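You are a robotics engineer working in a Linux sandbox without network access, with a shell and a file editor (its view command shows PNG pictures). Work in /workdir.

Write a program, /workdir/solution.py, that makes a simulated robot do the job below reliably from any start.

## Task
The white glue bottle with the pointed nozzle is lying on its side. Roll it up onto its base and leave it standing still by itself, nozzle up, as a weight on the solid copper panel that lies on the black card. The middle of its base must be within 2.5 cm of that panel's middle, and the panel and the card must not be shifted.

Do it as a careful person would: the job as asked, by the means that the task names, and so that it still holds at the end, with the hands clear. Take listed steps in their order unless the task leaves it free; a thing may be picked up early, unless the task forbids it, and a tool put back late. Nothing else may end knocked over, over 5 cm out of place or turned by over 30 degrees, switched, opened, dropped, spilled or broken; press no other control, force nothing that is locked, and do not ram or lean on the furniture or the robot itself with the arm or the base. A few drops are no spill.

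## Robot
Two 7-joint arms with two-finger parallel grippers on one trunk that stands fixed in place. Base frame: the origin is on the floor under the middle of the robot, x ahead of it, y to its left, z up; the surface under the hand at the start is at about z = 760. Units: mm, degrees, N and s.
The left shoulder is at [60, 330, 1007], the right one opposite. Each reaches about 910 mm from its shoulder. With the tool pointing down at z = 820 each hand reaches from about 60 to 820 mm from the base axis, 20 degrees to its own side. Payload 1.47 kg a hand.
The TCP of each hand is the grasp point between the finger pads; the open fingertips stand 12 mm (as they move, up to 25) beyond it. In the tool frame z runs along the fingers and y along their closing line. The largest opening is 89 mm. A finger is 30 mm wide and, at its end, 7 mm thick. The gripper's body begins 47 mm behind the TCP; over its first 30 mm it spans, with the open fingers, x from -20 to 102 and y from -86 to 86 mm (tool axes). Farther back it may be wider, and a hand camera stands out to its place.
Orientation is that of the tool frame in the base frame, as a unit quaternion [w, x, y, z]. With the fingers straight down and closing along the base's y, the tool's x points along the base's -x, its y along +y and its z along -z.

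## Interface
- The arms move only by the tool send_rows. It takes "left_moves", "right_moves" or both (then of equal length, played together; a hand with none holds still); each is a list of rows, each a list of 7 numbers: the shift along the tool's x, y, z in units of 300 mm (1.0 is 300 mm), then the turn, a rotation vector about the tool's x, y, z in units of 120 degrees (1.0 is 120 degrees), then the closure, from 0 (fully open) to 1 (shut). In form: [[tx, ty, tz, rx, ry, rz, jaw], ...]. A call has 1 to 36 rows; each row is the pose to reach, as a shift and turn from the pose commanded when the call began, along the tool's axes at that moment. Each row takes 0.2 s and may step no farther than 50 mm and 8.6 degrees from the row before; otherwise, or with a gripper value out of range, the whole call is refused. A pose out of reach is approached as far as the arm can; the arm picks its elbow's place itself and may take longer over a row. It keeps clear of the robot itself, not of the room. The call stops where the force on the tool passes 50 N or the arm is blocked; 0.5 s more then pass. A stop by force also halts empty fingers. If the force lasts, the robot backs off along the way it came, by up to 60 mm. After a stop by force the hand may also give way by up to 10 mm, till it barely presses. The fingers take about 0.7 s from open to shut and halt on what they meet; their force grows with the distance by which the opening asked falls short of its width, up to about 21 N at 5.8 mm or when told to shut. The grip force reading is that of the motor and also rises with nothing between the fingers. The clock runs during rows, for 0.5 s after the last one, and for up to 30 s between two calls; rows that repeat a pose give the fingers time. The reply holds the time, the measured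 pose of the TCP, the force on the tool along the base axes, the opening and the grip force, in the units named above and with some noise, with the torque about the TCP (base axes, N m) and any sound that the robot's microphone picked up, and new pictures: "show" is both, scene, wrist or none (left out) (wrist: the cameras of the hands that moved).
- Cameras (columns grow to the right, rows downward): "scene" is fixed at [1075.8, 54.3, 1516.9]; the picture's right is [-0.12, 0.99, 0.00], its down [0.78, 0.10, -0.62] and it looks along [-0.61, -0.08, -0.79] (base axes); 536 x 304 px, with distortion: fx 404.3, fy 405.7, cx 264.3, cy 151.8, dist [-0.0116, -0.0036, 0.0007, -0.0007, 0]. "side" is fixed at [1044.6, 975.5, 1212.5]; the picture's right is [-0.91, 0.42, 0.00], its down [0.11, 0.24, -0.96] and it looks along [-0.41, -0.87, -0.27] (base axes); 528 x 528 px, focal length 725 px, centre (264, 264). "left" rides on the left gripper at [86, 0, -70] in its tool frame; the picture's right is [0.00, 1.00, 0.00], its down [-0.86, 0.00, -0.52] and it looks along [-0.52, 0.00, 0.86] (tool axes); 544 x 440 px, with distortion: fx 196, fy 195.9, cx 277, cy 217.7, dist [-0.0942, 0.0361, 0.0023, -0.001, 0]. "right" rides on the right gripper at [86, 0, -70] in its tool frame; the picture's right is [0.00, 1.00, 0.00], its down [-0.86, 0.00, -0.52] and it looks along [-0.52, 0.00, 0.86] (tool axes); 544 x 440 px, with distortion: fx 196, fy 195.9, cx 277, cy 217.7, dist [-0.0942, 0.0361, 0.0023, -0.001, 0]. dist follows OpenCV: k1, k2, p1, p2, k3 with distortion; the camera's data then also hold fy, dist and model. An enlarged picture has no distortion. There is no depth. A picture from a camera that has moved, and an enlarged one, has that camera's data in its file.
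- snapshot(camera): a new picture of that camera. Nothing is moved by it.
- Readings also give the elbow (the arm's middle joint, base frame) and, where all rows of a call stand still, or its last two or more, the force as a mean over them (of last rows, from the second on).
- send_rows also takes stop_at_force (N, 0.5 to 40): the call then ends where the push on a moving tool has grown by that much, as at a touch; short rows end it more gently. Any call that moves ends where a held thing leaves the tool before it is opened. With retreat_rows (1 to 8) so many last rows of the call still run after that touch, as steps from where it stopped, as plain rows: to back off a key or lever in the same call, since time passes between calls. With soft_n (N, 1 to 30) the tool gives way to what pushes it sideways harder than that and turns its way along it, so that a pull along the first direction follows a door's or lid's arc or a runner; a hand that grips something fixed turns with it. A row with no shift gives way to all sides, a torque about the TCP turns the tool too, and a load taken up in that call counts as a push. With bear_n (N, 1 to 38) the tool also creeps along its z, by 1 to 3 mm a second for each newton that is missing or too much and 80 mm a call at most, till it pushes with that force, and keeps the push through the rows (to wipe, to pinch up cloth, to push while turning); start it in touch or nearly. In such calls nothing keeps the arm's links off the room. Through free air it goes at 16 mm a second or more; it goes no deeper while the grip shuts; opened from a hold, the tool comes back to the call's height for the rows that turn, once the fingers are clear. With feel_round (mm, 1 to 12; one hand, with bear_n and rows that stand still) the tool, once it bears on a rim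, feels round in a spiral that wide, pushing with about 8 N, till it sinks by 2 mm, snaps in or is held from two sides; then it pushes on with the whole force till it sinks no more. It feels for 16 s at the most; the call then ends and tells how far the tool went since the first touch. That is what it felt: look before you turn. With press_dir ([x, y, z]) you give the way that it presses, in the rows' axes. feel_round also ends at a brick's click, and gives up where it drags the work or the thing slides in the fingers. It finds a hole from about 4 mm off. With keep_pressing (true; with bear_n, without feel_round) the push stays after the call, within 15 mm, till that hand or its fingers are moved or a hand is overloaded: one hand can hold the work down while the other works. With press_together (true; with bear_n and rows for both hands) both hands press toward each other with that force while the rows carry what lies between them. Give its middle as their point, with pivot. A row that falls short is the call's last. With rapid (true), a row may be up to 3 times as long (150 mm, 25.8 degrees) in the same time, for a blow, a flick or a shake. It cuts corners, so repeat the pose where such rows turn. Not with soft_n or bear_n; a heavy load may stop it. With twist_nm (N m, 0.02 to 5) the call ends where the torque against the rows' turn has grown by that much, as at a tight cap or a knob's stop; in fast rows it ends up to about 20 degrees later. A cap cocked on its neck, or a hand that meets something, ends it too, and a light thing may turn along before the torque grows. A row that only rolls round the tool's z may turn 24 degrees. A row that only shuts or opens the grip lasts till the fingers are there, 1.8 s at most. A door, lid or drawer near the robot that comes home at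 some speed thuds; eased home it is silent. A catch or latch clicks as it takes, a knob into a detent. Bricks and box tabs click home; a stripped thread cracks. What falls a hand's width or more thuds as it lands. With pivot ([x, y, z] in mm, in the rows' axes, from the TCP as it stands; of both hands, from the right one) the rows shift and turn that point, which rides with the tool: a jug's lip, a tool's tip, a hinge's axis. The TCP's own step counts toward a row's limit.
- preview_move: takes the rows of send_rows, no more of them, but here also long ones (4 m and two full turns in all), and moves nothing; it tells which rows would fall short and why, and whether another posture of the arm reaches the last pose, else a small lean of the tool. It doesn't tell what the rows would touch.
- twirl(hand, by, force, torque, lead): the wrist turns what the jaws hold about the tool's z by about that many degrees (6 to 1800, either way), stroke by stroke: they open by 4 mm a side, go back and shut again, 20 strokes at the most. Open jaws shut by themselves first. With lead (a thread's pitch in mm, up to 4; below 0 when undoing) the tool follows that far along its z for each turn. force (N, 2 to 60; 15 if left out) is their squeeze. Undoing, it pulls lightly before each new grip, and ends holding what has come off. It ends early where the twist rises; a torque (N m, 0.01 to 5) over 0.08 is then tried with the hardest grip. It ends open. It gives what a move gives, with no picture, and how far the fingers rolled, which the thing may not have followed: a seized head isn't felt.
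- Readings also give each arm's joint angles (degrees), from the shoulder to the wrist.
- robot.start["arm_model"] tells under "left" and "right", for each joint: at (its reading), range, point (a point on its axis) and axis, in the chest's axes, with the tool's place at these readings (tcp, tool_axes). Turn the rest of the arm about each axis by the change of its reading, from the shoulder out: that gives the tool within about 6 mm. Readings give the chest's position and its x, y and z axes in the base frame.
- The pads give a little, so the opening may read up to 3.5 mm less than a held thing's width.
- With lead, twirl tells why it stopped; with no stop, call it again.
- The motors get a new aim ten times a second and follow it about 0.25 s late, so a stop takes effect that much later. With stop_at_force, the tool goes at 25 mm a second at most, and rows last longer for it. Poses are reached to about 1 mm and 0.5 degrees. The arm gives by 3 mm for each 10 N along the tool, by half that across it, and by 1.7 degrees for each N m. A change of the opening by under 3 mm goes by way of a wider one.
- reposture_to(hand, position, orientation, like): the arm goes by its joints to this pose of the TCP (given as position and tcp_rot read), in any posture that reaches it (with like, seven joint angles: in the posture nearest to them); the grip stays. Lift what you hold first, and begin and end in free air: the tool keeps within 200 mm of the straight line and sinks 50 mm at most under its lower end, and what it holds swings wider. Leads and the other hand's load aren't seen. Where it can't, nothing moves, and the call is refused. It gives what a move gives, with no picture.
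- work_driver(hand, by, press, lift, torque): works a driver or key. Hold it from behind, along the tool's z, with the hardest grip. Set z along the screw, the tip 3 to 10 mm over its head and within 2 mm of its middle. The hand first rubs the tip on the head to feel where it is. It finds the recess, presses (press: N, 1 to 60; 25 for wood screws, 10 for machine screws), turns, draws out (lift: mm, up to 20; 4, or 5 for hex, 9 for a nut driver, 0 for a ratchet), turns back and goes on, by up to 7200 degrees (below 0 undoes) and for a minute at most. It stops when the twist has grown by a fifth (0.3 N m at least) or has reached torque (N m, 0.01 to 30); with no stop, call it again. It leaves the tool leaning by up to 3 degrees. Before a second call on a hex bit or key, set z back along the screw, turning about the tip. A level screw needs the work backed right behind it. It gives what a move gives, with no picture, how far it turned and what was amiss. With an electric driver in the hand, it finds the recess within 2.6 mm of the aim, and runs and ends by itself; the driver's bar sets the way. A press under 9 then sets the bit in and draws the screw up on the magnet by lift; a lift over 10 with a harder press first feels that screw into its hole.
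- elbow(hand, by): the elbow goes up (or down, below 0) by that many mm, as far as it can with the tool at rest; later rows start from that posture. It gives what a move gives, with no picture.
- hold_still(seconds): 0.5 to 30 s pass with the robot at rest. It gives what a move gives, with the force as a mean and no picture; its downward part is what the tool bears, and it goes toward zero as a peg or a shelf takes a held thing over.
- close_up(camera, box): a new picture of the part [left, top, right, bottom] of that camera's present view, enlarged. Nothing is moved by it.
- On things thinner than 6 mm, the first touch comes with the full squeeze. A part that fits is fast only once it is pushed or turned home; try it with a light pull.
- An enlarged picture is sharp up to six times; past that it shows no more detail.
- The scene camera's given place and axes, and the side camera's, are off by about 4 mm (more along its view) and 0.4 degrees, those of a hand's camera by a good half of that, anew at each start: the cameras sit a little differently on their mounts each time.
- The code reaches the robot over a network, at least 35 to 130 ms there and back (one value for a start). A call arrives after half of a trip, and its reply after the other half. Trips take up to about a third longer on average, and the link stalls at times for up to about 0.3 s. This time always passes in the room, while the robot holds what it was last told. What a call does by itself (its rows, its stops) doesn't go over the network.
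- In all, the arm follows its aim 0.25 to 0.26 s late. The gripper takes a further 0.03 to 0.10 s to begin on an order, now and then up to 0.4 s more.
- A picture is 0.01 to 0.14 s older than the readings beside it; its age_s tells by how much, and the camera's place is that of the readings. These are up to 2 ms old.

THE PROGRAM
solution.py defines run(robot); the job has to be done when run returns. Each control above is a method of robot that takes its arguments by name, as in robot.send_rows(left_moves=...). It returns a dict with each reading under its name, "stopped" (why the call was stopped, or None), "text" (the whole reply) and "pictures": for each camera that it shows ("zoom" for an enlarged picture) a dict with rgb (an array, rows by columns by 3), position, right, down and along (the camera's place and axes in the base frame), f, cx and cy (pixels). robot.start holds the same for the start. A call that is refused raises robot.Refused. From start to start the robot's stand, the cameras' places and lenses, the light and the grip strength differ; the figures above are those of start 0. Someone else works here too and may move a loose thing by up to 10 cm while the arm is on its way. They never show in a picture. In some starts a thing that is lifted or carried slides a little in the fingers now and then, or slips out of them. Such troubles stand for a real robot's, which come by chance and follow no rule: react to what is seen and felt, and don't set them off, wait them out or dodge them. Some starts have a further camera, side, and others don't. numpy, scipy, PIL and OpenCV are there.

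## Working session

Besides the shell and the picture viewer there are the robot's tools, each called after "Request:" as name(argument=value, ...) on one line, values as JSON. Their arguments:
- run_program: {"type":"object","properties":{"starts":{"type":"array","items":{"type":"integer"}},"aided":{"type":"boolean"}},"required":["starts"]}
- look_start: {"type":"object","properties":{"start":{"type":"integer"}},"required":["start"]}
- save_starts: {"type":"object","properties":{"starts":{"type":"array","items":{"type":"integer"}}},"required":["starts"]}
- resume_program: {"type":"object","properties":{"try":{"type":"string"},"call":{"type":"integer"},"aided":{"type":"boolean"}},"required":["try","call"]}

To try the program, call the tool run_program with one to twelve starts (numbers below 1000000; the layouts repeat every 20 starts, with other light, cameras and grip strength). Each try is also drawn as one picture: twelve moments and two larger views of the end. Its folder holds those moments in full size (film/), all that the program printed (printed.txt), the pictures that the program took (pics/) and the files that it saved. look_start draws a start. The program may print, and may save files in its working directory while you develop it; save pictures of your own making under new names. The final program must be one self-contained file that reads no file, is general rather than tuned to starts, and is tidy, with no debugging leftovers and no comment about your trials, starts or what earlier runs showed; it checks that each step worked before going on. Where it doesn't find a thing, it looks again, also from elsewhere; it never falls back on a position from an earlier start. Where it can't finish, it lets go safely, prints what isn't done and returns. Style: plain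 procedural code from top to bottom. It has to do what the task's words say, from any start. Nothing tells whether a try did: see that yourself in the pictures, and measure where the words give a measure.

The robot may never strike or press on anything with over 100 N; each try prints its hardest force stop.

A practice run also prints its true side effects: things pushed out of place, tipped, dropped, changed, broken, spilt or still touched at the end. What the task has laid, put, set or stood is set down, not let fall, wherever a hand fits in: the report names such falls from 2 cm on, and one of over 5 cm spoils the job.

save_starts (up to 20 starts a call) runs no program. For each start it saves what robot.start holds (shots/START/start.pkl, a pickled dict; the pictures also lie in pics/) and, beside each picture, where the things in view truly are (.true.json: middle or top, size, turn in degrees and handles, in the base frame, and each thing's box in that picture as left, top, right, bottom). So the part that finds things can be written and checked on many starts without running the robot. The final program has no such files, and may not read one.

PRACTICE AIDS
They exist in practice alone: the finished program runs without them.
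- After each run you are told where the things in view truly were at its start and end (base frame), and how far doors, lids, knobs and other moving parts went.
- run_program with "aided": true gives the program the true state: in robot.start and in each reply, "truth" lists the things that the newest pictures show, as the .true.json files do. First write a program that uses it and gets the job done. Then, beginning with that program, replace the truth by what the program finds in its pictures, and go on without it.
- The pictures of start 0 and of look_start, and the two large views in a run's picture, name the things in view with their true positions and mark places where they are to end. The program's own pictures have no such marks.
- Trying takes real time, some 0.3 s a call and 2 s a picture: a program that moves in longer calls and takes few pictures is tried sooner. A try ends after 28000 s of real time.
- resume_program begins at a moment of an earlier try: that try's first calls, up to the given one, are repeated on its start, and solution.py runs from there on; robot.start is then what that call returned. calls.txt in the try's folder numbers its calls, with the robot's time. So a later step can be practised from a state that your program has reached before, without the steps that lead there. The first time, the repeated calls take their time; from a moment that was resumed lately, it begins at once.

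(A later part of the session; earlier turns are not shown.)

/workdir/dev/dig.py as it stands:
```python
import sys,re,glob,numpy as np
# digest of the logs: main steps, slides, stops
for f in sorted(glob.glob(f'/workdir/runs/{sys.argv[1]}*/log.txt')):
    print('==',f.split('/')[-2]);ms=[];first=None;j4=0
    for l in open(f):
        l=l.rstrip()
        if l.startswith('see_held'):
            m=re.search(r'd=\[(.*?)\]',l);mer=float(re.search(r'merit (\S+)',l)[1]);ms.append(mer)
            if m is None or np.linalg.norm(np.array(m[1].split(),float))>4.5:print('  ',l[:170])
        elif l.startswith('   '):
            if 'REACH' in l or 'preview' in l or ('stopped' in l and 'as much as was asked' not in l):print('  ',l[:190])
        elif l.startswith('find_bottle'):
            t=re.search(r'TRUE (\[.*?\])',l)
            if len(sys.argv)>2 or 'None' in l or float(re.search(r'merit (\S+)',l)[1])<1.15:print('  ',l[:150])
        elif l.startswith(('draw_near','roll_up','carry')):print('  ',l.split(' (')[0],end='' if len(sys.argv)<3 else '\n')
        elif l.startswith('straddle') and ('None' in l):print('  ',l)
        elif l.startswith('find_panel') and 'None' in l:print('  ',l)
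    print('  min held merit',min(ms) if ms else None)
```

View /workdir/runs/006_start4/film.png

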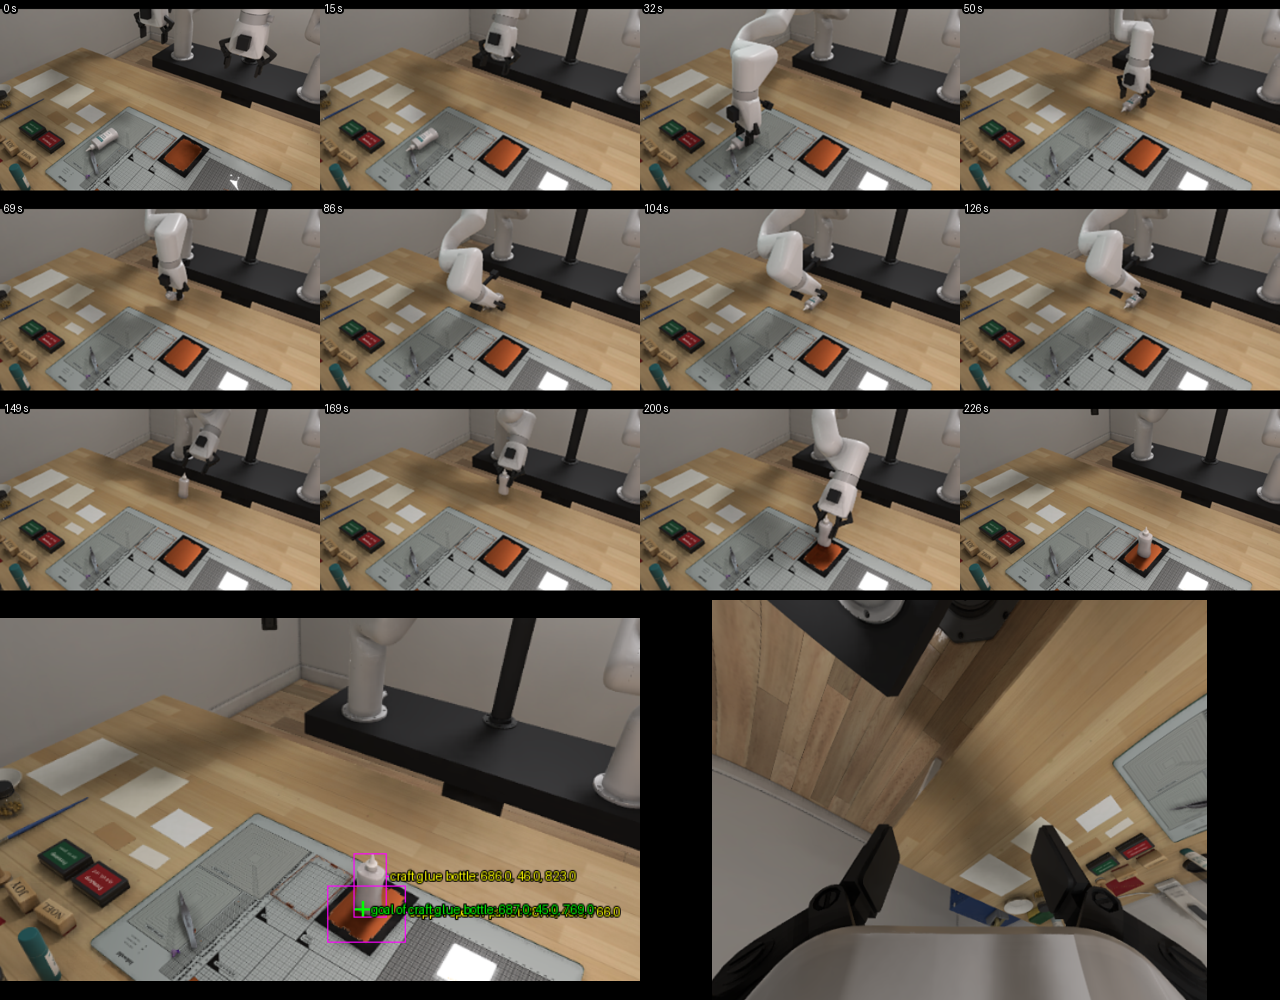

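Request:
run_program(starts=[9,10,11,12,13,14,15,17,18,20,21,22], aided=true)

```text
start 9: the program ran to its end; ended at 153 s after 111 calls; force stops 0; side effects: none; picture: runs/007_start9/film.png
truly, at the start (base frame, mm): craft glue bottle middle [758.0, -145.0, 780.0], turned -99.0 degrees; copper spacer panel middle [637.0, 95.0, 766.0], turned -93.0 degrees; white background panel middle [665.0, -300.0, 760.0], turned -92.0 degrees; copper art deco frame middle [646.0, -4.0, 765.0], turned -95.0 degrees; cream greeting label middle [755.0, -285.0, 760.0], turned -87.0 degrees; black card panel middle [637.0, 97.0, 765.0], turned -94.0 degrees; cream card base middle [625.0, -455.0, 760.0], turned -88.0 degrees; kraft gift tag middle [755.0, -385.0, 760.0], turned -94.0 degrees; tweezer leg middle [818.0, -118.0, 771.0], turned to -0.0 degrees (shut 0.0, open 4.0); long copper strip middle [674.0, 288.0, 765.0], turned 100.0 degrees; steel craft tweezers middle [816.0, -122.0, 768.0], turned -122.0 degrees; short copper strip middle [680.0, 312.0, 766.0], turned 68.0 degrees; red ink pad lid middle [850.0, -290.0, 774.0], turned -90.0 degrees; red ink pad middle [850.0, -290.0, 767.0], turned -90.0 degrees; glass craft mat middle [741.0, 97.0, 762.0], turned -90.0 degrees; clear glue cap middle [777.0, 211.0, 781.0], turned -90.0 degrees
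truly, at the end (base frame, mm): craft glue bottle middle [640.0, 97.0, 823.0], turned -83.0 degrees; copper spacer panel middle [637.0, 95.0, 766.0], turned -94.0 degrees; cream card base middle [625.0, -455.0, 760.0], turned -88.0 degrees
truly, parts that move: tweezer leg turns from 0 (shut) to 4 (open) degrees: -0 at the start, -0 to -0 on the way, -0 at the end
The glue bottle stands on the copper panel.

start 10: the program ran to its end; ended at 154 s after 112 calls; force stops 0; side effects: none; picture: runs/007_start10/film.png
truly, at the start (base frame, mm): craft glue bottle middle [808.0, -195.0, 780.0], turned -99.0 degrees; copper spacer panel middle [687.0, 45.0, 766.0], turned -93.0 degrees; black card panel middle [687.0, 47.0, 765.0], turned -94.0 degrees; copper art deco frame middle [696.0, -54.0, 765.0], turned -95.0 degrees; long copper strip middle [724.0, 238.0, 765.0], turned 100.0 degrees; short copper strip middle [730.0, 262.0, 766.0], turned 68.0 degrees; glass craft mat middle [791.0, 47.0, 762.0], turned -90.0 degrees; white background panel middle [715.0, -350.0, 760.0], turned -92.0 degrees; clear glue cap middle [827.0, 161.0, 781.0], turned -90.0 degrees
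truly, at the end (base frame, mm): craft glue bottle middle [687.0, 47.0, 823.0], turned -89.0 degrees; copper spacer panel middle [687.0, 45.0, 766.0], turned -94.0 degrees
truly, parts that move: tweezer leg turns from 0 (shut) to 4 (open) degrees: -0 at the start, -0 to -0 on the way, -0 at the end
The glue bottle stands on the copper panel.

start 11: the program ran to its end; ended at 154 s after 117 calls; force stops 0; side effects: none; picture: runs/007_start11/film.png
truly, at the start (base frame, mm): craft glue bottle middle [808.0, -145.0, 780.0], turned -99.0 degrees; copper spacer panel middle [687.0, 95.0, 766.0], turned -93.0 degrees; black card panel middle [687.0, 97.0, 765.0], turned -94.0 degrees; copper art deco frame middle [696.0, -4.0, 765.0], turned -95.0 degrees; clear glue cap middle [827.0, 211.0, 781.0], turned -90.0 degrees; glass craft mat middle [791.0, 97.0, 762.0], turned -90.0 degrees
truly, at the end (base frame, mm): craft glue bottle middle [694.0, 99.0, 823.0], turned -76.0 degrees; copper spacer panel middle [687.0, 95.0, 766.0], turned -94.0 degrees; cream card base middle [675.0, -455.0, 760.0], turned -88.0 degrees
truly, parts that move: tweezer leg turns from 0 (shut) to 4 (open) degrees: -0 at the start, -0 to -0 on the way, -0 at the end
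The glue bottle stands on the copper panel.

start 12: the program ran to its end; ended at 158 s after 111 calls; force stops 0; side effects: none; picture: runs/007_start12/film.png
truly, at the start (base frame, mm): craft glue bottle middle [758.0, -145.0, 780.0], turned -99.0 degrees; copper spacer panel middle [637.0, 95.0, 766.0], turned -93.0 degrees; white background panel middle [665.0, -300.0, 760.0], turned -92.0 degrees; black card panel middle [637.0, 97.0, 765.0], turned -94.0 degrees; cream card base middle [625.0, -455.0, 760.0], turned -88.0 degrees; long copper strip middle [674.0, 288.0, 765.0], turned 100.0 degrees; cream greeting label middle [755.0, -285.0, 760.0], turned -87.0 degrees; copper art deco frame middle [646.0, -4.0, 765.0], turned -95.0 degrees; kraft gift tag middle [755.0, -385.0, 760.0], turned -94.0 degrees; glass craft mat middle [741.0, 97.0, 762.0], turned -90.0 degrees; clear glue cap middle [777.0, 211.0, 781.0], turned -90.0 degrees; short lamp head middle [758.0, -275.0, 1336.0], turned to 0.0 degrees (shut -60.0, open 60.0); tweezer leg middle [818.0, -118.0, 771.0], turned to -0.0 degrees (shut 0.0, open 4.0)
truly, at the end (base frame, mm): craft glue bottle middle [641.0, 95.0, 823.0], turned -83.0 degrees; copper spacer panel middle [637.0, 95.0, 766.0], turned -93.0 degrees; cream card base middle [625.0, -455.0, 760.0], turned -88.0 degrees
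truly, parts that move: short lamp head turns from -60 (shut) to 60 (open) degrees: 0 at the start, 0 to 0 on the way, 0 at the end; tweezer leg turns from 0 (shut) to 4 (open) degrees: -0 at the start, -0 to -0 on the way, -0 at the end
The glue bottle stands on the copper panel.

start 13: the program ran to its end; ended at 189 s after 133 calls; force stops 0; side effects: none; picture: runs/007_start13/film.png
truly, at the start (base frame, mm): craft glue bottle middle [808.0, -195.0, 780.0], turned -99.0 degrees; copper spacer panel middle [687.0, 45.0, 766.0], turned -93.0 degrees; white background panel middle [715.0, -350.0, 760.0], turned -92.0 degrees; cream card base middle [675.0, -505.0, 760.0], turned -88.0 degrees; cream greeting label middle [805.0, -335.0, 760.0], turned -87.0 degrees; kraft gift tag middle [805.0, -435.0, 760.0], turned -94.0 degrees; copper art deco frame middle [696.0, -54.0, 765.0], turned -95.0 degrees; red ink pad lid middle [900.0, -340.0, 774.0], turned -90.0 degrees; red ink pad middle [900.0, -340.0, 767.0], turned -90.0 degrees; green ink pad lid middle [900.0, -440.0, 774.0], turned -90.0 degrees; green ink pad middle [900.0, -440.0, 767.0], turned -90.0 degrees; short lamp head middle [808.0, -325.0, 1336.0], turned to 0.0 degrees (shut -60.0, open 60.0); black card panel middle [687.0, 47.0, 765.0], turned -94.0 degrees; tweezer leg middle [868.0, -168.0, 771.0], turned to -0.0 degrees (shut 0.0, open 4.0); steel craft tweezers middle [866.0, -171.0, 768.0], turned -122.0 degrees; long copper strip middle [724.0, 238.0, 765.0], turned 100.0 degrees
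truly, at the end (base frame, mm): craft glue bottle middle [686.0, 45.0, 823.0], turned -87.0 degrees; copper spacer panel middle [687.0, 45.0, 766.0], turned -93.0 degrees
truly, parts that move: short lamp head turns from -60 (shut) to 60 (open) degrees: 0 at the start, 0 to 0 on the way, 0 at the end; tweezer leg turns from 0 (shut) to 4 (open) degrees: -0 at the start, -0 to -0 on the way, -0 at the end
The glue bottle stands on the copper panel.

start 14: the program ran to its end; ended at 157 s after 115 calls; force stops 0; side effects: none; picture: runs/007_start14/film.png
truly, at the start (base frame, mm): craft glue bottle middle [808.0, -145.0, 780.0], turned -99.0 degrees; copper spacer panel middle [687.0, 95.0, 766.0], turned -93.0 degrees; black card panel middle [687.0, 97.0, 765.0], turned -94.0 degrees; long copper strip middle [724.0, 288.0, 765.0], turned 100.0 degrees; short copper strip middle [730.0, 312.0, 766.0], turned 68.0 degrees; copper art deco frame middle [696.0, -4.0, 765.0], turned -95.0 degrees; white background panel middle [715.0, -300.0, 760.0], turned -92.0 degrees
truly, at the end (base frame, mm): craft glue bottle middle [689.0, 97.0, 823.0], turned -85.0 degrees; copper spacer panel middle [687.0, 95.0, 766.0], turned -93.0 degrees
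truly, parts that move: tweezer leg turns from 0 (shut) to 4 (open) degrees: -0 at the start, -0 to -0 on the way, -0 at the end
The glue bottle stands on the copper panel.

start 15: the program ran to its end; ended at 160 s after 115 calls; force stops 0; side effects: none; picture: runs/007_start15/film.png
truly, at the start (base frame, mm): craft glue bottle middle [808.0, -145.0, 780.0], turned -99.0 degrees; copper spacer panel middle [687.0, 95.0, 766.0], turned -93.0 degrees; black card panel middle [687.0, 97.0, 765.0], turned -94.0 degrees; copper art deco frame middle [696.0, -4.0, 765.0], turned -95.0 degrees; long copper strip middle [724.0, 288.0, 765.0], turned 100.0 degrees; short copper strip middle [730.0, 312.0, 766.0], turned 68.0 degrees; glass craft mat middle [791.0, 97.0, 762.0], turned -90.0 degrees
truly, at the end (base frame, mm): craft glue bottle middle [690.0, 97.0, 823.0], turned -83.0 degrees; copper spacer panel middle [687.0, 95.0, 766.0], turned -93.0 degrees
truly, parts that move: tweezer leg turns from 0 (shut) to 4 (open) degrees: -0 at the start, -0 to -0 on the way, -0 at the end
The glue bottle stands on the copper panel.

start 17: the program ran to its end; ended at 152 s after 114 calls; force stops 0; side effects: none; picture: runs/007_start17/film.png
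truly, at the start (base frame, mm): craft glue bottle middle [808.0, -145.0, 780.0], turned -99.0 degrees; copper spacer panel middle [687.0, 95.0, 766.0], turned -93.0 degrees; black card panel middle [687.0, 97.0, 765.0], turned -94.0 degrees; white background panel middle [715.0, -300.0, 760.0], turned -92.0 degrees; copper art deco frame middle [696.0, -4.0, 765.0], turned -95.0 degrees
truly, at the end (base frame, mm): craft glue bottle middle [692.0, 96.0, 823.0], turned -82.0 degrees; copper spacer panel middle [687.0, 95.0, 766.0], turned -93.0 degrees
truly, parts that move: tweezer leg turns from 0 (shut) to 4 (open) degrees: -0 at the start, -0 to -0 on the way, -0 at the end
The glue bottle stands on the copper panel.

start 18: the program ran to its end; ended at 160 s after 117 calls; force stops 0; side effects: none; picture: runs/007_start18/film.png
truly, at the start (base frame, mm): craft glue bottle middle [808.0, -145.0, 780.0], turned -99.0 degrees; copper spacer panel middle [687.0, 95.0, 766.0], turned -93.0 degrees; black card panel middle [687.0, 97.0, 765.0], turned -94.0 degrees; copper art deco frame middle [696.0, -4.0, 765.0], turned -95.0 degrees; long copper strip middle [724.0, 288.0, 765.0], turned 100.0 degrees; short copper strip middle [730.0, 312.0, 766.0], turned 68.0 degrees; white background panel middle [715.0, -300.0, 760.0], turned -92.0 degrees
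truly, at the end (base frame, mm): craft glue bottle middle [689.0, 95.0, 823.0], turned -83.0 degrees; copper spacer panel middle [687.0, 95.0, 766.0], turned -93.0 degrees
truly, parts that move: tweezer leg turns from 0 (shut) to 4 (open) degrees: -0 at the start, -0 to -0 on the way, -0 at the end
The glue bottle stands on the copper panel.

start 20: the program ran to its end; ended at 161 s after 118 calls; force stops 0; side effects: none; picture: runs/007_start20/film.png
truly, at the start (base frame, mm): craft glue bottle middle [758.0, -145.0, 780.0], turned -99.0 degrees; copper spacer panel middle [637.0, 95.0, 766.0], turned -93.0 degrees; white background panel middle [665.0, -300.0, 760.0], turned -92.0 degrees; black card panel middle [637.0, 97.0, 765.0], turned -94.0 degrees; cream card base middle [625.0, -455.0, 760.0], turned -88.0 degrees; cream greeting label middle [755.0, -285.0, 760.0], turned -87.0 degrees; long copper strip middle [674.0, 288.0, 765.0], turned 100.0 degrees; kraft gift tag middle [755.0, -385.0, 760.0], turned -94.0 degrees; copper art deco frame middle [646.0, -4.0, 765.0], turned -95.0 degrees; red ink pad lid middle [850.0, -290.0, 774.0], turned -90.0 degrees; red ink pad middle [850.0, -290.0, 767.0], turned -90.0 degrees; green ink pad lid middle [850.0, -390.0, 774.0], turned -90.0 degrees; short lamp head middle [758.0, -275.0, 1336.0], turned to 0.0 degrees (shut -60.0, open 60.0); glass craft mat middle [741.0, 97.0, 762.0], turned -90.0 degrees; green ink pad middle [850.0, -390.0, 767.0], turned -90.0 degrees; clear glue cap middle [777.0, 211.0, 781.0], turned -90.0 degrees
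truly, at the end (base frame, mm): craft glue bottle middle [640.0, 97.0, 823.0], turned -78.0 degrees; copper spacer panel middle [637.0, 95.0, 766.0], turned -93.0 degrees; cream card base middle [625.0, -455.0, 760.0], turned -88.0 degrees
truly, parts that move: short lamp head turns from -60 (shut) to 60 (open) degrees: 0 at the start, 0 to 0 on the way, 0 at the end; tweezer leg turns from 0 (shut) to 4 (open) degrees: -0 at the start, -0 to -0 on the way, -0 at the end
The glue bottle stands on the copper panel.

start 21: the program ran to its end; ended at 183 s after 134 calls; force stops 0; side effects: none; picture: runs/007_start21/film.png
truly, at the start (base frame, mm): craft glue bottle middle [808.0, -195.0, 780.0], turned -99.0 degrees; copper spacer panel middle [687.0, 45.0, 766.0], turned -93.0 degrees; black card panel middle [687.0, 47.0, 765.0], turned -94.0 degrees; copper art deco frame middle [696.0, -54.0, 765.0], turned -95.0 degrees; white background panel middle [715.0, -350.0, 760.0], turned -92.0 degrees
truly, at the end (base frame, mm): craft glue bottle middle [690.0, 47.0, 823.0], turned -87.0 degrees; copper spacer panel middle [687.0, 45.0, 766.0], turned -94.0 degrees
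truly, parts that move: tweezer leg turns from 0 (shut) to 4 (open) degrees: -0 at the start, -0 to -0 on the way, -0 at the end
The glue bottle stands on the copper panel.

start 22: the program ran to its end; ended at 176 s after 130 calls; force stops 0; side effects: none; picture: runs/007_start22/film.png
truly, at the start (base frame, mm): craft glue bottle middle [808.0, -145.0, 780.0], turned -99.0 degrees; copper spacer panel middle [687.0, 95.0, 766.0], turned -93.0 degrees; white background panel middle [715.0, -300.0, 760.0], turned -92.0 degrees; copper art deco frame middle [696.0, -4.0, 765.0], turned -95.0 degrees; cream greeting label middle [805.0, -285.0, 760.0], turned -87.0 degrees; cream card base middle [675.0, -455.0, 760.0], turned -88.0 degrees; black card panel middle [687.0, 97.0, 765.0], turned -94.0 degrees; kraft gift tag middle [805.0, -385.0, 760.0], turned -94.0 degrees; tweezer leg middle [868.0, -118.0, 771.0], turned to -0.0 degrees (shut 0.0, open 4.0); steel craft tweezers middle [866.0, -122.0, 768.0], turned -122.0 degrees; long copper strip middle [724.0, 288.0, 765.0], turned 100.0 degrees; red ink pad lid middle [900.0, -290.0, 774.0], turned -90.0 degrees; red ink pad middle [900.0, -290.0, 767.0], turned -90.0 degrees; glass craft mat middle [791.0, 97.0, 762.0], turned -90.0 degrees
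truly, at the end (base frame, mm): craft glue bottle middle [688.0, 97.0, 823.0], turned -92.0 degrees; copper spacer panel middle [687.0, 95.0, 766.0], turned -93.0 degrees
truly, parts that move: tweezer leg turns from 0 (shut) to 4 (open) degrees: -0 at the start, -0 to -0 on the way, -0 at the end
The glue bottle stands on the copper panel.
```

```bash
cd /workdir; python3 dev/dig.py 007 | cut -c1-200
```

```text
== 007_start10
   draw_near t=45.0   roll_up t=73.8   carry t=136.9  min held merit 0.97
== 007_start11
      preview right hand would fall short: row 3 (row 3: the arm is stretched; short by 5.0 mm and 0.0 degrees; another posture of the arm reaches the last pose)
   draw_near t=45.0   roll_up t=72.3   see_held t=99.1 (2.1s) [460.1 -94.2 816.7] hd 175 tilt 0 spin -0.0 d=[15.9 -1.  11.8] up 40 merit 1.21 TRUE [459.0, -91.0, 817.0] yaw 5.0 tilt 0 foot 760.0
   carry t=137.4  min held merit 0.77
== 007_start12
   draw_near t=41.6   roll_up t=71.3   see_held t=96.0 (3.5s) [ 402.8 -122.2  816.8] hd -3 tilt 0 spin 0.0 d=[-0.2  4.3 -1.6] up 40 merit 0.92 TRUE [403.0, -126.0, 817.0] yaw -3.0 tilt 0 foot 760.0
   carry t=140.2  min held merit 0.83
== 007_start13
   draw_near t=45.4   find_bottle t=55.0 (7.2s) None merit 0.53 TRUE [525.0, -35.0, 775.0] yaw -7.0 tilt 90 foot 759.0
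   draw_near t=81.5   roll_up t=110.2   see_held t=133.2 (2.2s) [ 432.2 -120.9  814.5] hd -7 tilt 0 spin 0.0 d=[-1.6 -5.2  0.3] up 40 merit 0.83 TRUE [431.0, -118.0, 817.0] yaw -7.0 tilt 0 foot 760.0
   carry t=172.3  min held merit 0.79
== 007_start14
      preview right hand would fall short: row 3 (row 3: the arm is stretched; short by 10.0 mm and 0.0 degrees; another posture of the arm reaches the last pose)
   draw_near t=44.5   roll_up t=73.6   find_bottle t=80.1 (2.6s) [ 436.5 -115.   814.2] hd -178 tilt 0 spin 0.0 merit 1.13 TRUE [436.0, -116.0, 817.0] yaw -2.0 tilt 0 foot 760.0
   carry t=139.6  min held merit 0.86
== 007_start15
      preview right hand would fall short: row 3, 4 (row 3: the arm is stretched; short by 13.0 mm and 0.0 degrees; another posture of the arm reaches the last pose
   draw_near t=44.6   roll_up t=74.7   carry t=142.4  min held merit 0.84
== 007_start17
   draw_near t=41.2   roll_up t=71.2   carry t=135.1  min held merit 0.89
== 007_start18
   draw_near t=44.0   see_held t=69.2 (3.0s) [ 490.5 -121.6  807.4] hd -4 tilt 52 spin 0.0 d=[-4.4  0.3  4.6] up 39 merit 1.24 TRUE [492.0, -122.0, 808.0] yaw -4.0 tilt 52 foot 760.0
   roll_up t=74.7   carry t=142.5  min held merit 0.89
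== 007_start20
   draw_near t=42.9   see_held t=72.3 (1.9s) [ 421.  -128.5  812.6] hd -4 tilt 3 spin 0.0 d=[-4.2  0.4 15.7] up 40 merit 0.82 TRUE [419.0, -131.0, 818.0] yaw -10.0 tilt 4 foot 760.0
   see_held t=75.1 (3.7s) [ 420.  -127.3  822.5] hd -4 tilt 5 spin -0.0 d=[-6.3  0.2  3.9] up 35 merit 0.91 TRUE [415.0, -129.0, 827.0] yaw -10.0 tilt 7 foot 768.0
   roll_up t=77.6   carry t=143.5  min held merit 0.82
== 007_start21
   draw_near t=41.2   find_bottle t=52.7 (7.3s) [520.8 -64.  773.6] hd -0 tilt 90 spin -0.0 merit 0.92 TRUE [522.0, -66.0, 775.0] yaw 0.0 tilt 90 foot 759.0
   draw_near t=78.5   roll_up t=106.8   carry t=166.3  min held merit 0.82
== 007_start22
   draw_near t=42.1      send r t=69.0 [446.3, -117.1, 826.4] w 0.0 F [-0.6, -0.5, -0.4] J [  38    2   -8  146  -31   19 -118] stopped in row 7 (right hand): the held thing left the tool; the command
   see_held t=69.0 (0.0s) None merit 0.00 TRUE [491.0, -122.0, 807.0] yaw -4.0 tilt 58 foot 763.0
   roll_up t=69.0   roll_up t=93.9   carry t=159.1  min held merit 0.0
== 007_start9
   draw_near t=40.5   roll_up t=69.9   carry t=135.9  min held merit 0.96
```

```bash
cd /workdir; for s in 11 20; do echo == $s; awk '/draw_near/{f=1} f' runs/007_start$s/log.txt | cut -c1-200 | sed -n 6,42p; done
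```

```text
== 11
put_down t=50.8 (7.7s) [ 490.5 -119.7]
find_bottle t=50.8 (2.6s) [ 508.1 -123.6  773.7] hd -6 tilt 90 spin -0.0 merit 1.76 TRUE [505.0, -121.0, 775.0] yaw -6.0 tilt 90 foot 759.0
   send r t=55.9 [510.6, -123.4, 832.2] w 89.1 F [-0.1, 0.1, 0.4] J [   5   51   19   70    5  101 -153]  
find_bottle t=55.9 (1.3s) [ 504.2 -123.9  772.7] hd -6 tilt 90 spin -0.0 merit 1.80 TRUE [505.0, -121.0, 775.0] yaw -6.0 tilt 90 foot 759.0
   send r t=58.2 [505.1, -124.4, 830.5] w 89.1 F [0.3, 0.2, 0.4] J [   4   50   19   72    5  100 -153]  
   send r t=60.4 [504.6, -124.1, 789.5] w 89.1 F [-0.8, 0.2, -0.1] J [   5   54   18   72    4   97 -153]  
   send r t=62.7 [505.7, -123.5, 779.4] w 89.1 F [0.6, 1.0, 0.0] J [   5   55   18   72    4   96 -154] stopped in row 9 (right hand): the force on the tool changed by as much as was asked; the comman
   send r t=63.6 [504.8, -123.6, 790.3] w 89.1 F [0.0, 1.1, 1.3] J [   4   54   19   73    4   96 -154]  
straddle t=63.6 (8.7s) 760.3081169079632 cam -3.7
   send r t=64.4 [504.6, -123.7, 790.3] w 40.4 F [-1.0, 0.5, -0.9] J [   4   53   19   73    4   96 -153]  
see_held t=64.4 (2.1s) [ 504.1 -126.2  777.2] hd -6 tilt 90 spin -0.0 d=[ 1.2 -2.3 -0.1] up 45 merit 1.31 TRUE [504.0, -124.0, 776.0] yaw -8.0 tilt 90 foot 760.0
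   send r t=67.0 [479.8, -121.5, 818.1] w 40.4 F [0.2, -0.3, -1.7] J [   5   21   20  117   -1   55 -149]  
see_held t=67.0 (2.2s) [ 486.9 -125.   806.1] hd -5 tilt 56 spin -0.0 d=[-1.8 -0.3  1.7] up 44 merit 1.19 TRUE [487.0, -122.0, 805.0] yaw -7.0 tilt 58 foot 761.0
   send r t=69.8 [447.1, -118.2, 826.9] w 40.4 F [0.1, 0.9, -0.5] J [  12    2   17  146  -36   20 -112]  
see_held t=69.8 (3.4s) [ 460.4 -122.   820.3] hd -6 tilt 24 spin -0.0 d=[-2.6  0.1  2.4] up 44 merit 0.81 TRUE [460.0, -119.0, 820.0] yaw -6.0 tilt 26 foot 761.0
   send r t=72.3 [419.4, -115.5, 820.4] w 40.4 F [-0.2, 0.0, -0.6] J [  19    0   21  151 -101   31  -42]  
see_held t=72.3 (3.5s) [ 435.2 -119.8  819.6] hd -6 tilt 1 spin -0.0 d=[-2.5 -0.   3.3] up 44 merit 0.77 TRUE [434.0, -117.0, 819.0] yaw -5.0 tilt 1 foot 762.0
roll_up t=72.3 (34.6s) None
   send r t=74.2 [418.9, -114.6, 818.6] w 40.4 F [0.3, 0.1, 0.3] J [  18    0   21  152 -102   31  -40] stopped in row 4 (right hand): the force on the tool changed by as much as was asked; the comman
   send r t=75.4 [419.0, -114.6, 818.6] w 53.2 F [0.4, 0.1, 0.1] J [  18    0   21  152 -102   31  -40]  
   send r t=76.2 [419.0, -114.5, 818.7] w 88.8 F [0.3, -0.3, 0.3] J [  18    0   21  151 -102   31  -41]  
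   send r t=77.6 [366.2, -109.3, 871.7] w 88.8 F [-0.7, -0.3, -0.2] J [ 24 -19  23 161 -76  29 -60]  
put_down t=77.6 (6.7s) [ 419.  -114.6]
find_bottle t=77.6 (2.4s) [ 436.4 -117.8  815.7] hd 176 tilt 0 spin 0.0 merit 1.18 TRUE [433.0, -114.0, 817.0] yaw -5.0 tilt 0 foot 760.0
   send r t=83.3 [624.4, 47.7, 934.5] w 88.8 F [-1.0, 0.2, -0.5] J [  38   31   -1   86  -14   47 -139]  
find_panel t=83.3 (0.1s) [694.7  94.2] [687.0, 95.0, 766.0]
   send r t=87.3 [380.9, -113.6, 873.2] w 88.8 F [-0.4, 0.4, 0.4] J [ 21 -18  19 160 -72  23 -70]  
find_bottle t=87.3 (1.4s) [ 437.  -117.9  815.6] hd 174 tilt 0 spin 0.0 merit 1.24 TRUE [433.0, -114.0, 817.0] yaw -5.0 tilt 0 foot 760.0
   send r t=89.7 [382.4, -112.2, 872.8] w 88.8 F [0.4, -1.1, -0.1] J [ 22 -17  20 158 -70  24 -70]  
   send r t=93.2 [430.6, -116.3, 815.8] w 88.8 F [0.3, 0.1, -0.4] J [ 16   2  19 149 -97  26 -49]  
   send r t=94.5 [430.4, -115.8, 815.9] w 40.5 F [0.4, -0.2, 0.5] J [ 16   2  19 149 -97  26 -49]  
see_held t=94.5 (2.1s) [ 434.1 -118.9  817.2] hd 174 tilt 0 spin 0.0 d=[ 1.1 -1.4 -3.1] up 40 merit 0.93 TRUE [433.0, -116.0, 817.0] yaw -5.0 tilt 0 foot 760.0
   send r t=96.3 [430.8, -116.8, 834.0] w 40.5 F [0.1, -0.6, -0.7] J [ 16  -2  19 150 -92  24 -55]  
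see_held t=96.3 (2.7s) [ 434.4 -120.2  835.6] hd 174 tilt 0 spin 0.0 d=[ 0.2 -0.2 -0.6] up 41 merit 0.92 TRUE [434.0, -117.0, 836.0] yaw -5.0 tilt 0 foot 778.0
   send r t=99.1 [460.8, -90.6, 834.7] w 39.9 F [-0.6, 0.2, -0.7] J [ 16   5  19 143 -91  26 -57]  
see_held t=99.1 (2.1s) [460.1 -94.2 816.7] hd 175 tilt 0 spin -0.0 d=[15.9 -1.  11.8] up 40 merit 1.21 TRUE [459.0, -91.0, 817.0] yaw 5.0 tilt 0 foot 760.0
   send r t=101.0 [466.8, -91.2, 853.9] w 39.9 F [0.0, -0.4, 0.3] J [ 16   2  19 143 -86  25 -63]  
== 20
put_down t=49.5 (10.6s) [ 460.6 -134. ]
find_bottle t=49.5 (1.8s) [ 477.5 -133.3  775.3] hd -3 tilt 90 spin -0.0 merit 1.71 TRUE [480.0, -136.0, 775.0] yaw -4.0 tilt 90 foot 759.0
   send r t=54.2 [478.6, -132.0, 831.1] w 88.8 F [0.6, -0.5, 0.2] J [   6   44   15   81    7   98 -157]  
find_bottle t=54.2 (2.5s) [ 478.3 -133.5  779. ] hd -3 tilt 90 spin -0.0 merit 1.79 TRUE [480.0, -136.0, 775.0] yaw -4.0 tilt 90 foot 759.0
   send r t=57.1 [479.6, -133.4, 832.1] w 88.8 F [0.1, -0.7, 0.7] J [   6   44   15   82    7   97 -157]  
   send r t=59.2 [478.0, -133.2, 793.3] w 88.8 F [-0.7, -0.2, -0.4] J [   6   48   15   82    6   94 -158]  
   send r t=62.4 [480.8, -133.9, 779.3] w 88.8 F [0.1, -0.3, 0.1] J [   6   49   15   81    6   92 -158] stopped in row 13 (right hand): the force on the tool changed by as much as was asked; the comm
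   send r t=63.1 [478.0, -134.2, 790.5] w 88.8 F [-0.8, -0.4, -0.1] J [   6   47   15   83    6   92 -157]  
straddle t=63.1 (12.5s) 760.2081169079631 cam 2.8
   send r t=64.4 [478.3, -133.9, 791.0] w 40.2 F [0.0, 0.3, -0.1] J [   6   47   15   83    6   92 -158]  
see_held t=64.4 (2.3s) [ 477.2 -131.9  776.2] hd -3 tilt 90 spin -0.0 d=[0.3 1.5 0.4] up 45 merit 1.31 TRUE [480.0, -134.0, 776.0] yaw -3.0 tilt 90 foot 759.0
   send r t=67.2 [451.6, -133.1, 820.4] w 40.2 F [0.4, 0.1, -1.9] J [   8   15   17  123    2   53 -153]  
see_held t=67.2 (2.9s) [ 458.5 -131.8  806.9] hd -4 tilt 57 spin -0.0 d=[-0.6 -0.2  0.7] up 45 merit 1.12 TRUE [461.0, -134.0, 808.0] yaw -3.0 tilt 59 foot 765.0
   send r t=69.9 [417.5, -129.3, 828.6] w 40.2 F [0.2, 0.3, -0.6] J [  11   -4   19  152  -32   18 -116]  
see_held t=69.9 (3.4s) [ 431.8 -128.8  820. ] hd -4 tilt 27 spin -0.0 d=[-0.7 -0.4  1. ] up 46 merit 0.89 TRUE [432.0, -130.0, 823.0] yaw -3.0 tilt 26 foot 765.0
   send r t=72.3 [399.1, -129.5, 825.7] w 40.2 F [0.4, 0.1, -1.0] J [  4  -7  28 155 -90  17 -58] stopped in row 7 (right hand): the force on the tool changed by as much as was asked; the commanded  
see_held t=72.3 (1.9s) [ 421.  -128.5  812.6] hd -4 tilt 3 spin 0.0 d=[-4.2  0.4 15.7] up 40 merit 0.82 TRUE [419.0, -131.0, 818.0] yaw -10.0 tilt 4 foot 760.0
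   send r t=75.1 [395.3, -128.2, 833.5] w 40.2 F [0.6, 0.3, -0.5] J [  6  -9  29 156 -92  20 -54]  
see_held t=75.1 (3.7s) [ 420.  -127.3  822.5] hd -4 tilt 5 spin -0.0 d=[-6.3  0.2  3.9] up 35 merit 0.91 TRUE [415.0, -129.0, 827.0] yaw -10.0 tilt 7 foot 768.0
   send r t=77.6 [401.3, -129.4, 834.3] w 40.2 F [0.9, -0.1, -1.3] J [  5  -8  27 156 -82  16 -67]  
see_held t=77.6 (2.5s) [ 425.1 -128.6  821.6] hd -4 tilt 0 spin 0.0 d=[ 0.1 -0.  -0.3] up 35 merit 0.93 TRUE [421.0, -130.0, 826.0] yaw -10.0 tilt 3 foot 768.0
roll_up t=77.6 (58.4s) None
   send r t=81.0 [400.9, -129.6, 825.7] w 40.2 F [-0.3, -0.2, 0.8] J [  4  -6  27 155 -86  17 -62] stopped in row 11 (right hand): the force on the tool changed by as much as was asked; the commanded 
   send r t=82.3 [401.4, -128.8, 825.6] w 53.1 F [-0.1, -0.4, -0.1] J [  5  -6  28 155 -85  18 -63]  
   send r t=83.5 [401.4, -128.9, 825.6] w 88.7 F [-0.4, -0.7, -1.0] J [  4  -6  27 155 -86  17 -62]  
   send r t=84.9 [359.2, -126.3, 885.7] w 88.7 F [0.2, -0.6, 0.9] J [ 23 -27  18 165 -46  22 -95]  
put_down t=84.9 (13.3s) [ 401.4 -128.8]
find_bottle t=84.9 (1.9s) [ 424.8 -129.   812.4] hd -11 tilt 0 spin 0.0 merit 1.28 TRUE [423.0, -131.0, 817.0] yaw -10.0 tilt 0 foot 760.0
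   send r t=90.7 [599.1, 83.8, 936.6] w 88.7 F [-0.6, 0.5, 0.5] J [  38   30    4   86  -17   47 -137]  
find_panel t=90.7 (0.1s) [637.9  97.3] [637.0, 95.0, 766.0]
   send r t=94.8 [369.1, -118.8, 874.1] w 88.7 F [0.3, 0.5, 0.3] J [ 23 -20  22 160 -62  29 -71]  
find_bottle t=94.8 (2.0s) [ 424.6 -129.2  812.9] hd 170 tilt 0 spin 0.0 merit 1.35 TRUE [423.0, -131.0, 817.0] yaw -10.0 tilt 0 foot 760.0
   send r t=97.5 [369.7, -118.8, 872.3] w 88.7 F [0.0, -0.5, -0.7] J [ 22 -19  23 160 -64  28 -69]  
   send r t=101.1 [419.9, -128.0, 814.4] w 88.7 F [0.4, 1.0, 0.3] J [ 14   0  22 151 -92  28 -49]  
   send r t=102.8 [419.8, -128.0, 814.5] w 40.4 F [0.5, -0.5, 0.4] J [ 14   0  22 151 -92  28 -49]  
see_held t=102.8 (2.8s) [ 424.5 -126.9  814. ] hd 170 tilt 0 spin -0.0 d=[-0.3  2.2 -1.2] up 40 merit 0.92 TRUE [423.0, -129.0, 817.0] yaw -10.0 tilt 0 foot 760.0
   send r t=104.8 [420.7, -127.6, 837.8] w 40.4 F [0.2, -0.3, -1.1] J [ 14  -4  22 152 -84  26 -56]  
```

```bash
cd /workdir; for s in 13 21; do echo == $s; awk '/straddle/{f=1} f' runs/007_start$s/log.txt | cut -c1-200 | sed -n 1,34p; done
```

```text
== 13
straddle t=30.4 (8.2s) 765.0775842988495 cam 0.0
   send r t=31.6 [792.1, -195.8, 794.9] w 40.2 F [-0.5, 0.2, 0.4] J [   6   63   10   52  -15   57 -154]  
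   send r t=32.4 [792.1, -195.8, 796.5] w 40.2 F [-0.5, 0.1, -1.7] J [   6   63   10   52  -15   57 -154]  
   send r t=45.4 [492.4, -119.7, 796.7] w 40.2 F [1.1, 0.2, 0.1] J [  11   15   15  133  -22   26 -131]  
draw_near t=45.4 (37.0s) None
   send r t=47.3 [491.7, -119.7, 791.9] w 40.2 F [0.8, 0.4, 0.6] J [  11   15   16  133  -21   25 -132] stopped in row 7 (right hand): the force on the tool changed by as much as was asked; the comman
   send r t=48.1 [491.4, -119.8, 791.6] w 52.7 F [0.4, -0.3, 0.5] J [  11   15   15  133  -22   25 -131]  
   send r t=48.9 [491.5, -119.7, 791.8] w 88.9 F [-0.5, 0.2, 0.1] J [  11   15   16  133  -21   25 -132]  
   send r t=50.2 [477.3, -119.9, 865.7] w 88.9 F [-0.1, 0.2, 0.6] J [   8    3   20  134  -11   35 -140]  
put_down t=50.2 (6.3s) [ 491.4 -119.8]
find_bottle t=50.2 (2.0s) [ 506.9 -124.3  771.5] hd -6 tilt 90 spin -0.0 merit 1.73 TRUE [506.0, -121.0, 775.0] yaw -6.0 tilt 90 foot 759.0
   send r t=55.0 [509.0, -124.7, 830.4] w 88.9 F [0.0, 0.3, -0.4] J [   6   50   17   71    6  101 -154]  
find_bottle t=55.0 (7.2s) None merit 0.53 TRUE [525.0, -35.0, 775.0] yaw -7.0 tilt 90 foot 759.0
   send r t=62.1 [500.7, -122.1, 935.6] w 88.9 F [0.6, 0.3, -0.1] J [   7   -5   21  133  -15   36 -135]  
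find_bottle t=62.1 (2.0s) [527.6 -26.9 771.1] hd -7 tilt 90 spin -0.0 merit 1.65 TRUE [527.0, -25.0, 775.0] yaw -7.0 tilt 90 foot 759.0
   send r t=66.6 [510.3, -23.4, 827.7] w 88.9 F [0.1, 0.9, 0.1] J [  15   22   22  117  -24   38 -120]  
find_bottle t=66.6 (1.4s) [527.  -29.  771.7] hd -6 tilt 90 spin -0.0 merit 1.70 TRUE [527.0, -25.0, 775.0] yaw -7.0 tilt 90 foot 759.0
   send r t=69.0 [509.9, -27.2, 829.5] w 88.9 F [0.2, -0.4, -0.6] J [  15   21   22  117  -24   38 -120]  
   send r t=71.1 [511.3, -27.0, 790.1] w 88.9 F [-0.1, 0.3, -1.2] J [  16   26   20  118  -29   33 -116]  
   send r t=74.3 [512.0, -28.4, 774.7] w 88.9 F [-0.1, 0.2, 0.8] J [  17   28   19  118  -30   31 -116] stopped in row 13 (right hand): the force on the tool changed by as much as was asked; the comma
   send r t=75.1 [510.4, -27.2, 789.0] w 88.9 F [0.5, -0.7, 0.4] J [  16   26   20  118  -29   33 -117]  
straddle t=75.1 (10.0s) 760.2775842988495 cam 0.0
   send r t=76.4 [510.6, -27.4, 790.0] w 40.6 F [-0.4, 0.2, 3.0] J [  16   26   20  118  -28   33 -117]  
   send r t=77.2 [510.4, -28.0, 791.5] w 40.6 F [0.9, 0.0, -0.5] J [  16   26   20  118  -28   33 -117]  
   send r t=81.5 [490.8, -117.4, 792.3] w 40.6 F [-0.2, 0.6, 2.2] J [   5   16   21  133  -26   25 -128]  
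draw_near t=81.5 (20.9s) None
   send r t=82.7 [490.5, -117.7, 792.3] w 40.6 F [-0.3, -0.2, 0.5] J [   5   16   21  133  -26   25 -128] stopped in row 3 (right hand): the force on the tool changed by as much as was asked; the comm
   send r t=84.0 [490.5, -117.7, 792.3] w 53.0 F [0.2, 0.3, 0.7] J [   5   16   21  133  -26   25 -128]  
   send r t=85.3 [490.5, -117.7, 792.3] w 88.8 F [0.7, 0.4, 0.0] J [   5   16   21  133  -26   25 -128]  
   send r t=86.6 [476.8, -117.6, 864.6] w 88.8 F [-0.7, -0.5, -0.1] J [   2    3   26  134  -12   34 -138]  
put_down t=86.6 (6.0s) [ 490.5 -117.7]
find_bottle t=86.6 (2.7s) [ 506.4 -122.2  771.7] hd -6 tilt 90 spin -0.0 merit 1.73 TRUE [506.0, -119.0, 775.0] yaw -6.0 tilt 90 foot 759.0
   send r t=91.9 [506.8, -122.9, 834.0] w 88.8 F [-0.5, 0.6, 0.3] J [   2   51   22   72    3  100 -151]  
find_bottle t=91.9 (1.9s) [ 502.4 -122.   772.7] hd -6 tilt 90 spin -0.0 merit 1.79 TRUE [506.0, -119.0, 775.0] yaw -6.0 tilt 90 foot 759.0
== 21
straddle t=26.1 (7.3s) 765.2775842988495 cam 0.0
   send r t=27.4 [794.2, -189.7, 795.6] w 40.4 F [-1.1, 0.0, 2.5] J [   7   64   11   49  -15   58 -154]  
   send r t=28.3 [792.9, -191.0, 796.8] w 40.4 F [0.6, 0.7, -0.4] J [   7   64   11   50  -15   58 -154]  
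   send r t=41.2 [489.9, -120.2, 797.8] w 40.4 F [0.6, 0.2, -0.6] J [  10   14   16  134  -22   26 -132]  
draw_near t=41.2 (36.0s) None
   send r t=43.4 [492.5, -119.0, 790.6] w 40.4 F [1.0, 0.1, -0.4] J [  10   16   16  133  -22   24 -131] stopped in row 8 (right hand): the force on the tool changed by as much as was asked; the comma
   send r t=44.7 [492.5, -118.9, 790.6] w 53.3 F [0.0, 0.6, -0.4] J [  10   16   16  133  -22   25 -131]  
   send r t=46.0 [492.7, -119.0, 790.5] w 88.8 F [1.2, -0.6, -0.9] J [  11   16   16  133  -22   25 -131]  
   send r t=47.3 [479.1, -117.9, 864.3] w 88.8 F [0.2, -0.3, 0.0] J [   8    4   20  134  -11   35 -139]  
put_down t=47.3 (9.4s) [ 492.5 -118.9]
find_bottle t=47.3 (5.1s) [ 508.8 -117.7  773.8] hd -2 tilt 90 spin -0.0 merit 1.71 TRUE [507.0, -120.0, 775.0] yaw -2.0 tilt 90 foot 759.0
   send r t=52.7 [510.3, -118.3, 832.1] w 88.8 F [0.7, 0.0, 0.3] J [   7   53   18   67    4  104 -155]  
find_bottle t=52.7 (7.3s) [520.8 -64.  773.6] hd -0 tilt 90 spin -0.0 merit 0.92 TRUE [522.0, -66.0, 775.0] yaw 0.0 tilt 90 foot 759.0
   send r t=61.2 [504.4, -63.6, 826.9] w 88.8 F [-0.4, 0.0, -0.6] J [  13   17   20  124  -20   33 -132]  
find_bottle t=61.2 (1.0s) [533.4 -27.9 773.3] hd 2 tilt 90 spin -0.0 merit 1.58 TRUE [531.0, -31.0, 775.0] yaw 3.0 tilt 90 foot 759.0
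   send r t=63.2 [516.5, -29.4, 829.9] w 88.8 F [-0.4, -0.5, -0.3] J [  15   21   20  117  -22   36 -132]  
find_bottle t=63.2 (3.1s) [532.7 -28.3 773.8] hd 3 tilt 90 spin -0.0 merit 1.67 TRUE [531.0, -31.0, 775.0] yaw 3.0 tilt 90 foot 759.0
   send r t=66.0 [515.5, -29.6, 829.4] w 88.8 F [-0.2, 0.7, 0.7] J [  15   21   20  118  -22   35 -132]  
   send r t=68.2 [515.9, -28.8, 788.8] w 88.8 F [-0.5, 0.0, -0.2] J [  18   26   16  118  -24   31 -130]  
   send r t=71.4 [517.1, -28.3, 774.6] w 88.8 F [0.3, -0.4, 0.7] J [  19   28   16  118  -26   29 -129] stopped in row 13 (right hand): the force on the tool changed by as much as was asked; the comma
   send r t=72.1 [515.1, -29.5, 788.6] w 88.8 F [1.0, -0.2, -0.1] J [  18   26   16  118  -24   30 -130]  
straddle t=72.1 (9.4s) 760.1775842988495 cam 0.0
   send r t=73.4 [515.4, -29.0, 788.8] w 40.3 F [-0.4, -0.7, -0.1] J [  18   26   16  119  -25   30 -129]  
   send r t=74.2 [515.3, -29.1, 790.6] w 40.3 F [0.3, -0.9, -1.1] J [  18   25   17  119  -24   30 -129]  
   send r t=78.5 [492.3, -118.4, 793.4] w 40.3 F [-0.4, -0.5, -1.4] J [  11   15   16  133  -22   25 -131]  
draw_near t=78.5 (23.4s) None
   send r t=80.1 [491.7, -118.7, 789.1] w 40.3 F [-0.4, -0.3, -0.4] J [  11   16   16  133  -22   25 -131] stopped in row 5 (right hand): the force on the tool changed by as much as was asked; the com
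   send r t=81.4 [491.0, -119.6, 789.1] w 53.4 F [0.3, 0.4, -0.2] J [  10   16   16  133  -21   25 -132]  
   send r t=82.7 [491.6, -119.7, 787.9] w 89.0 F [0.4, 0.1, -0.7] J [  10   16   16  134  -22   24 -132]  
   send r t=84.0 [477.3, -117.3, 862.3] w 89.0 F [-0.2, 0.3, 0.2] J [   8    4   20  134  -12   35 -138]  
put_down t=84.0 (10.5s) [ 491.  -119.6]
find_bottle t=84.0 (1.8s) [ 508.4 -117.6  773.7] hd -3 tilt 90 spin -0.0 merit 1.71 TRUE [507.0, -120.0, 775.0] yaw -3.0 tilt 90 foot 759.0
   send r t=89.1 [510.4, -117.5, 831.6] w 89.0 F [0.4, 0.2, 0.6] J [   7   52   18   67    4  103 -155]  
find_bottle t=89.1 (2.0s) [ 505.8 -117.5  773.9] hd -3 tilt 90 spin -0.0 merit 1.79 TRUE [507.0, -120.0, 775.0] yaw -3.0 tilt 90 foot 759.0
```

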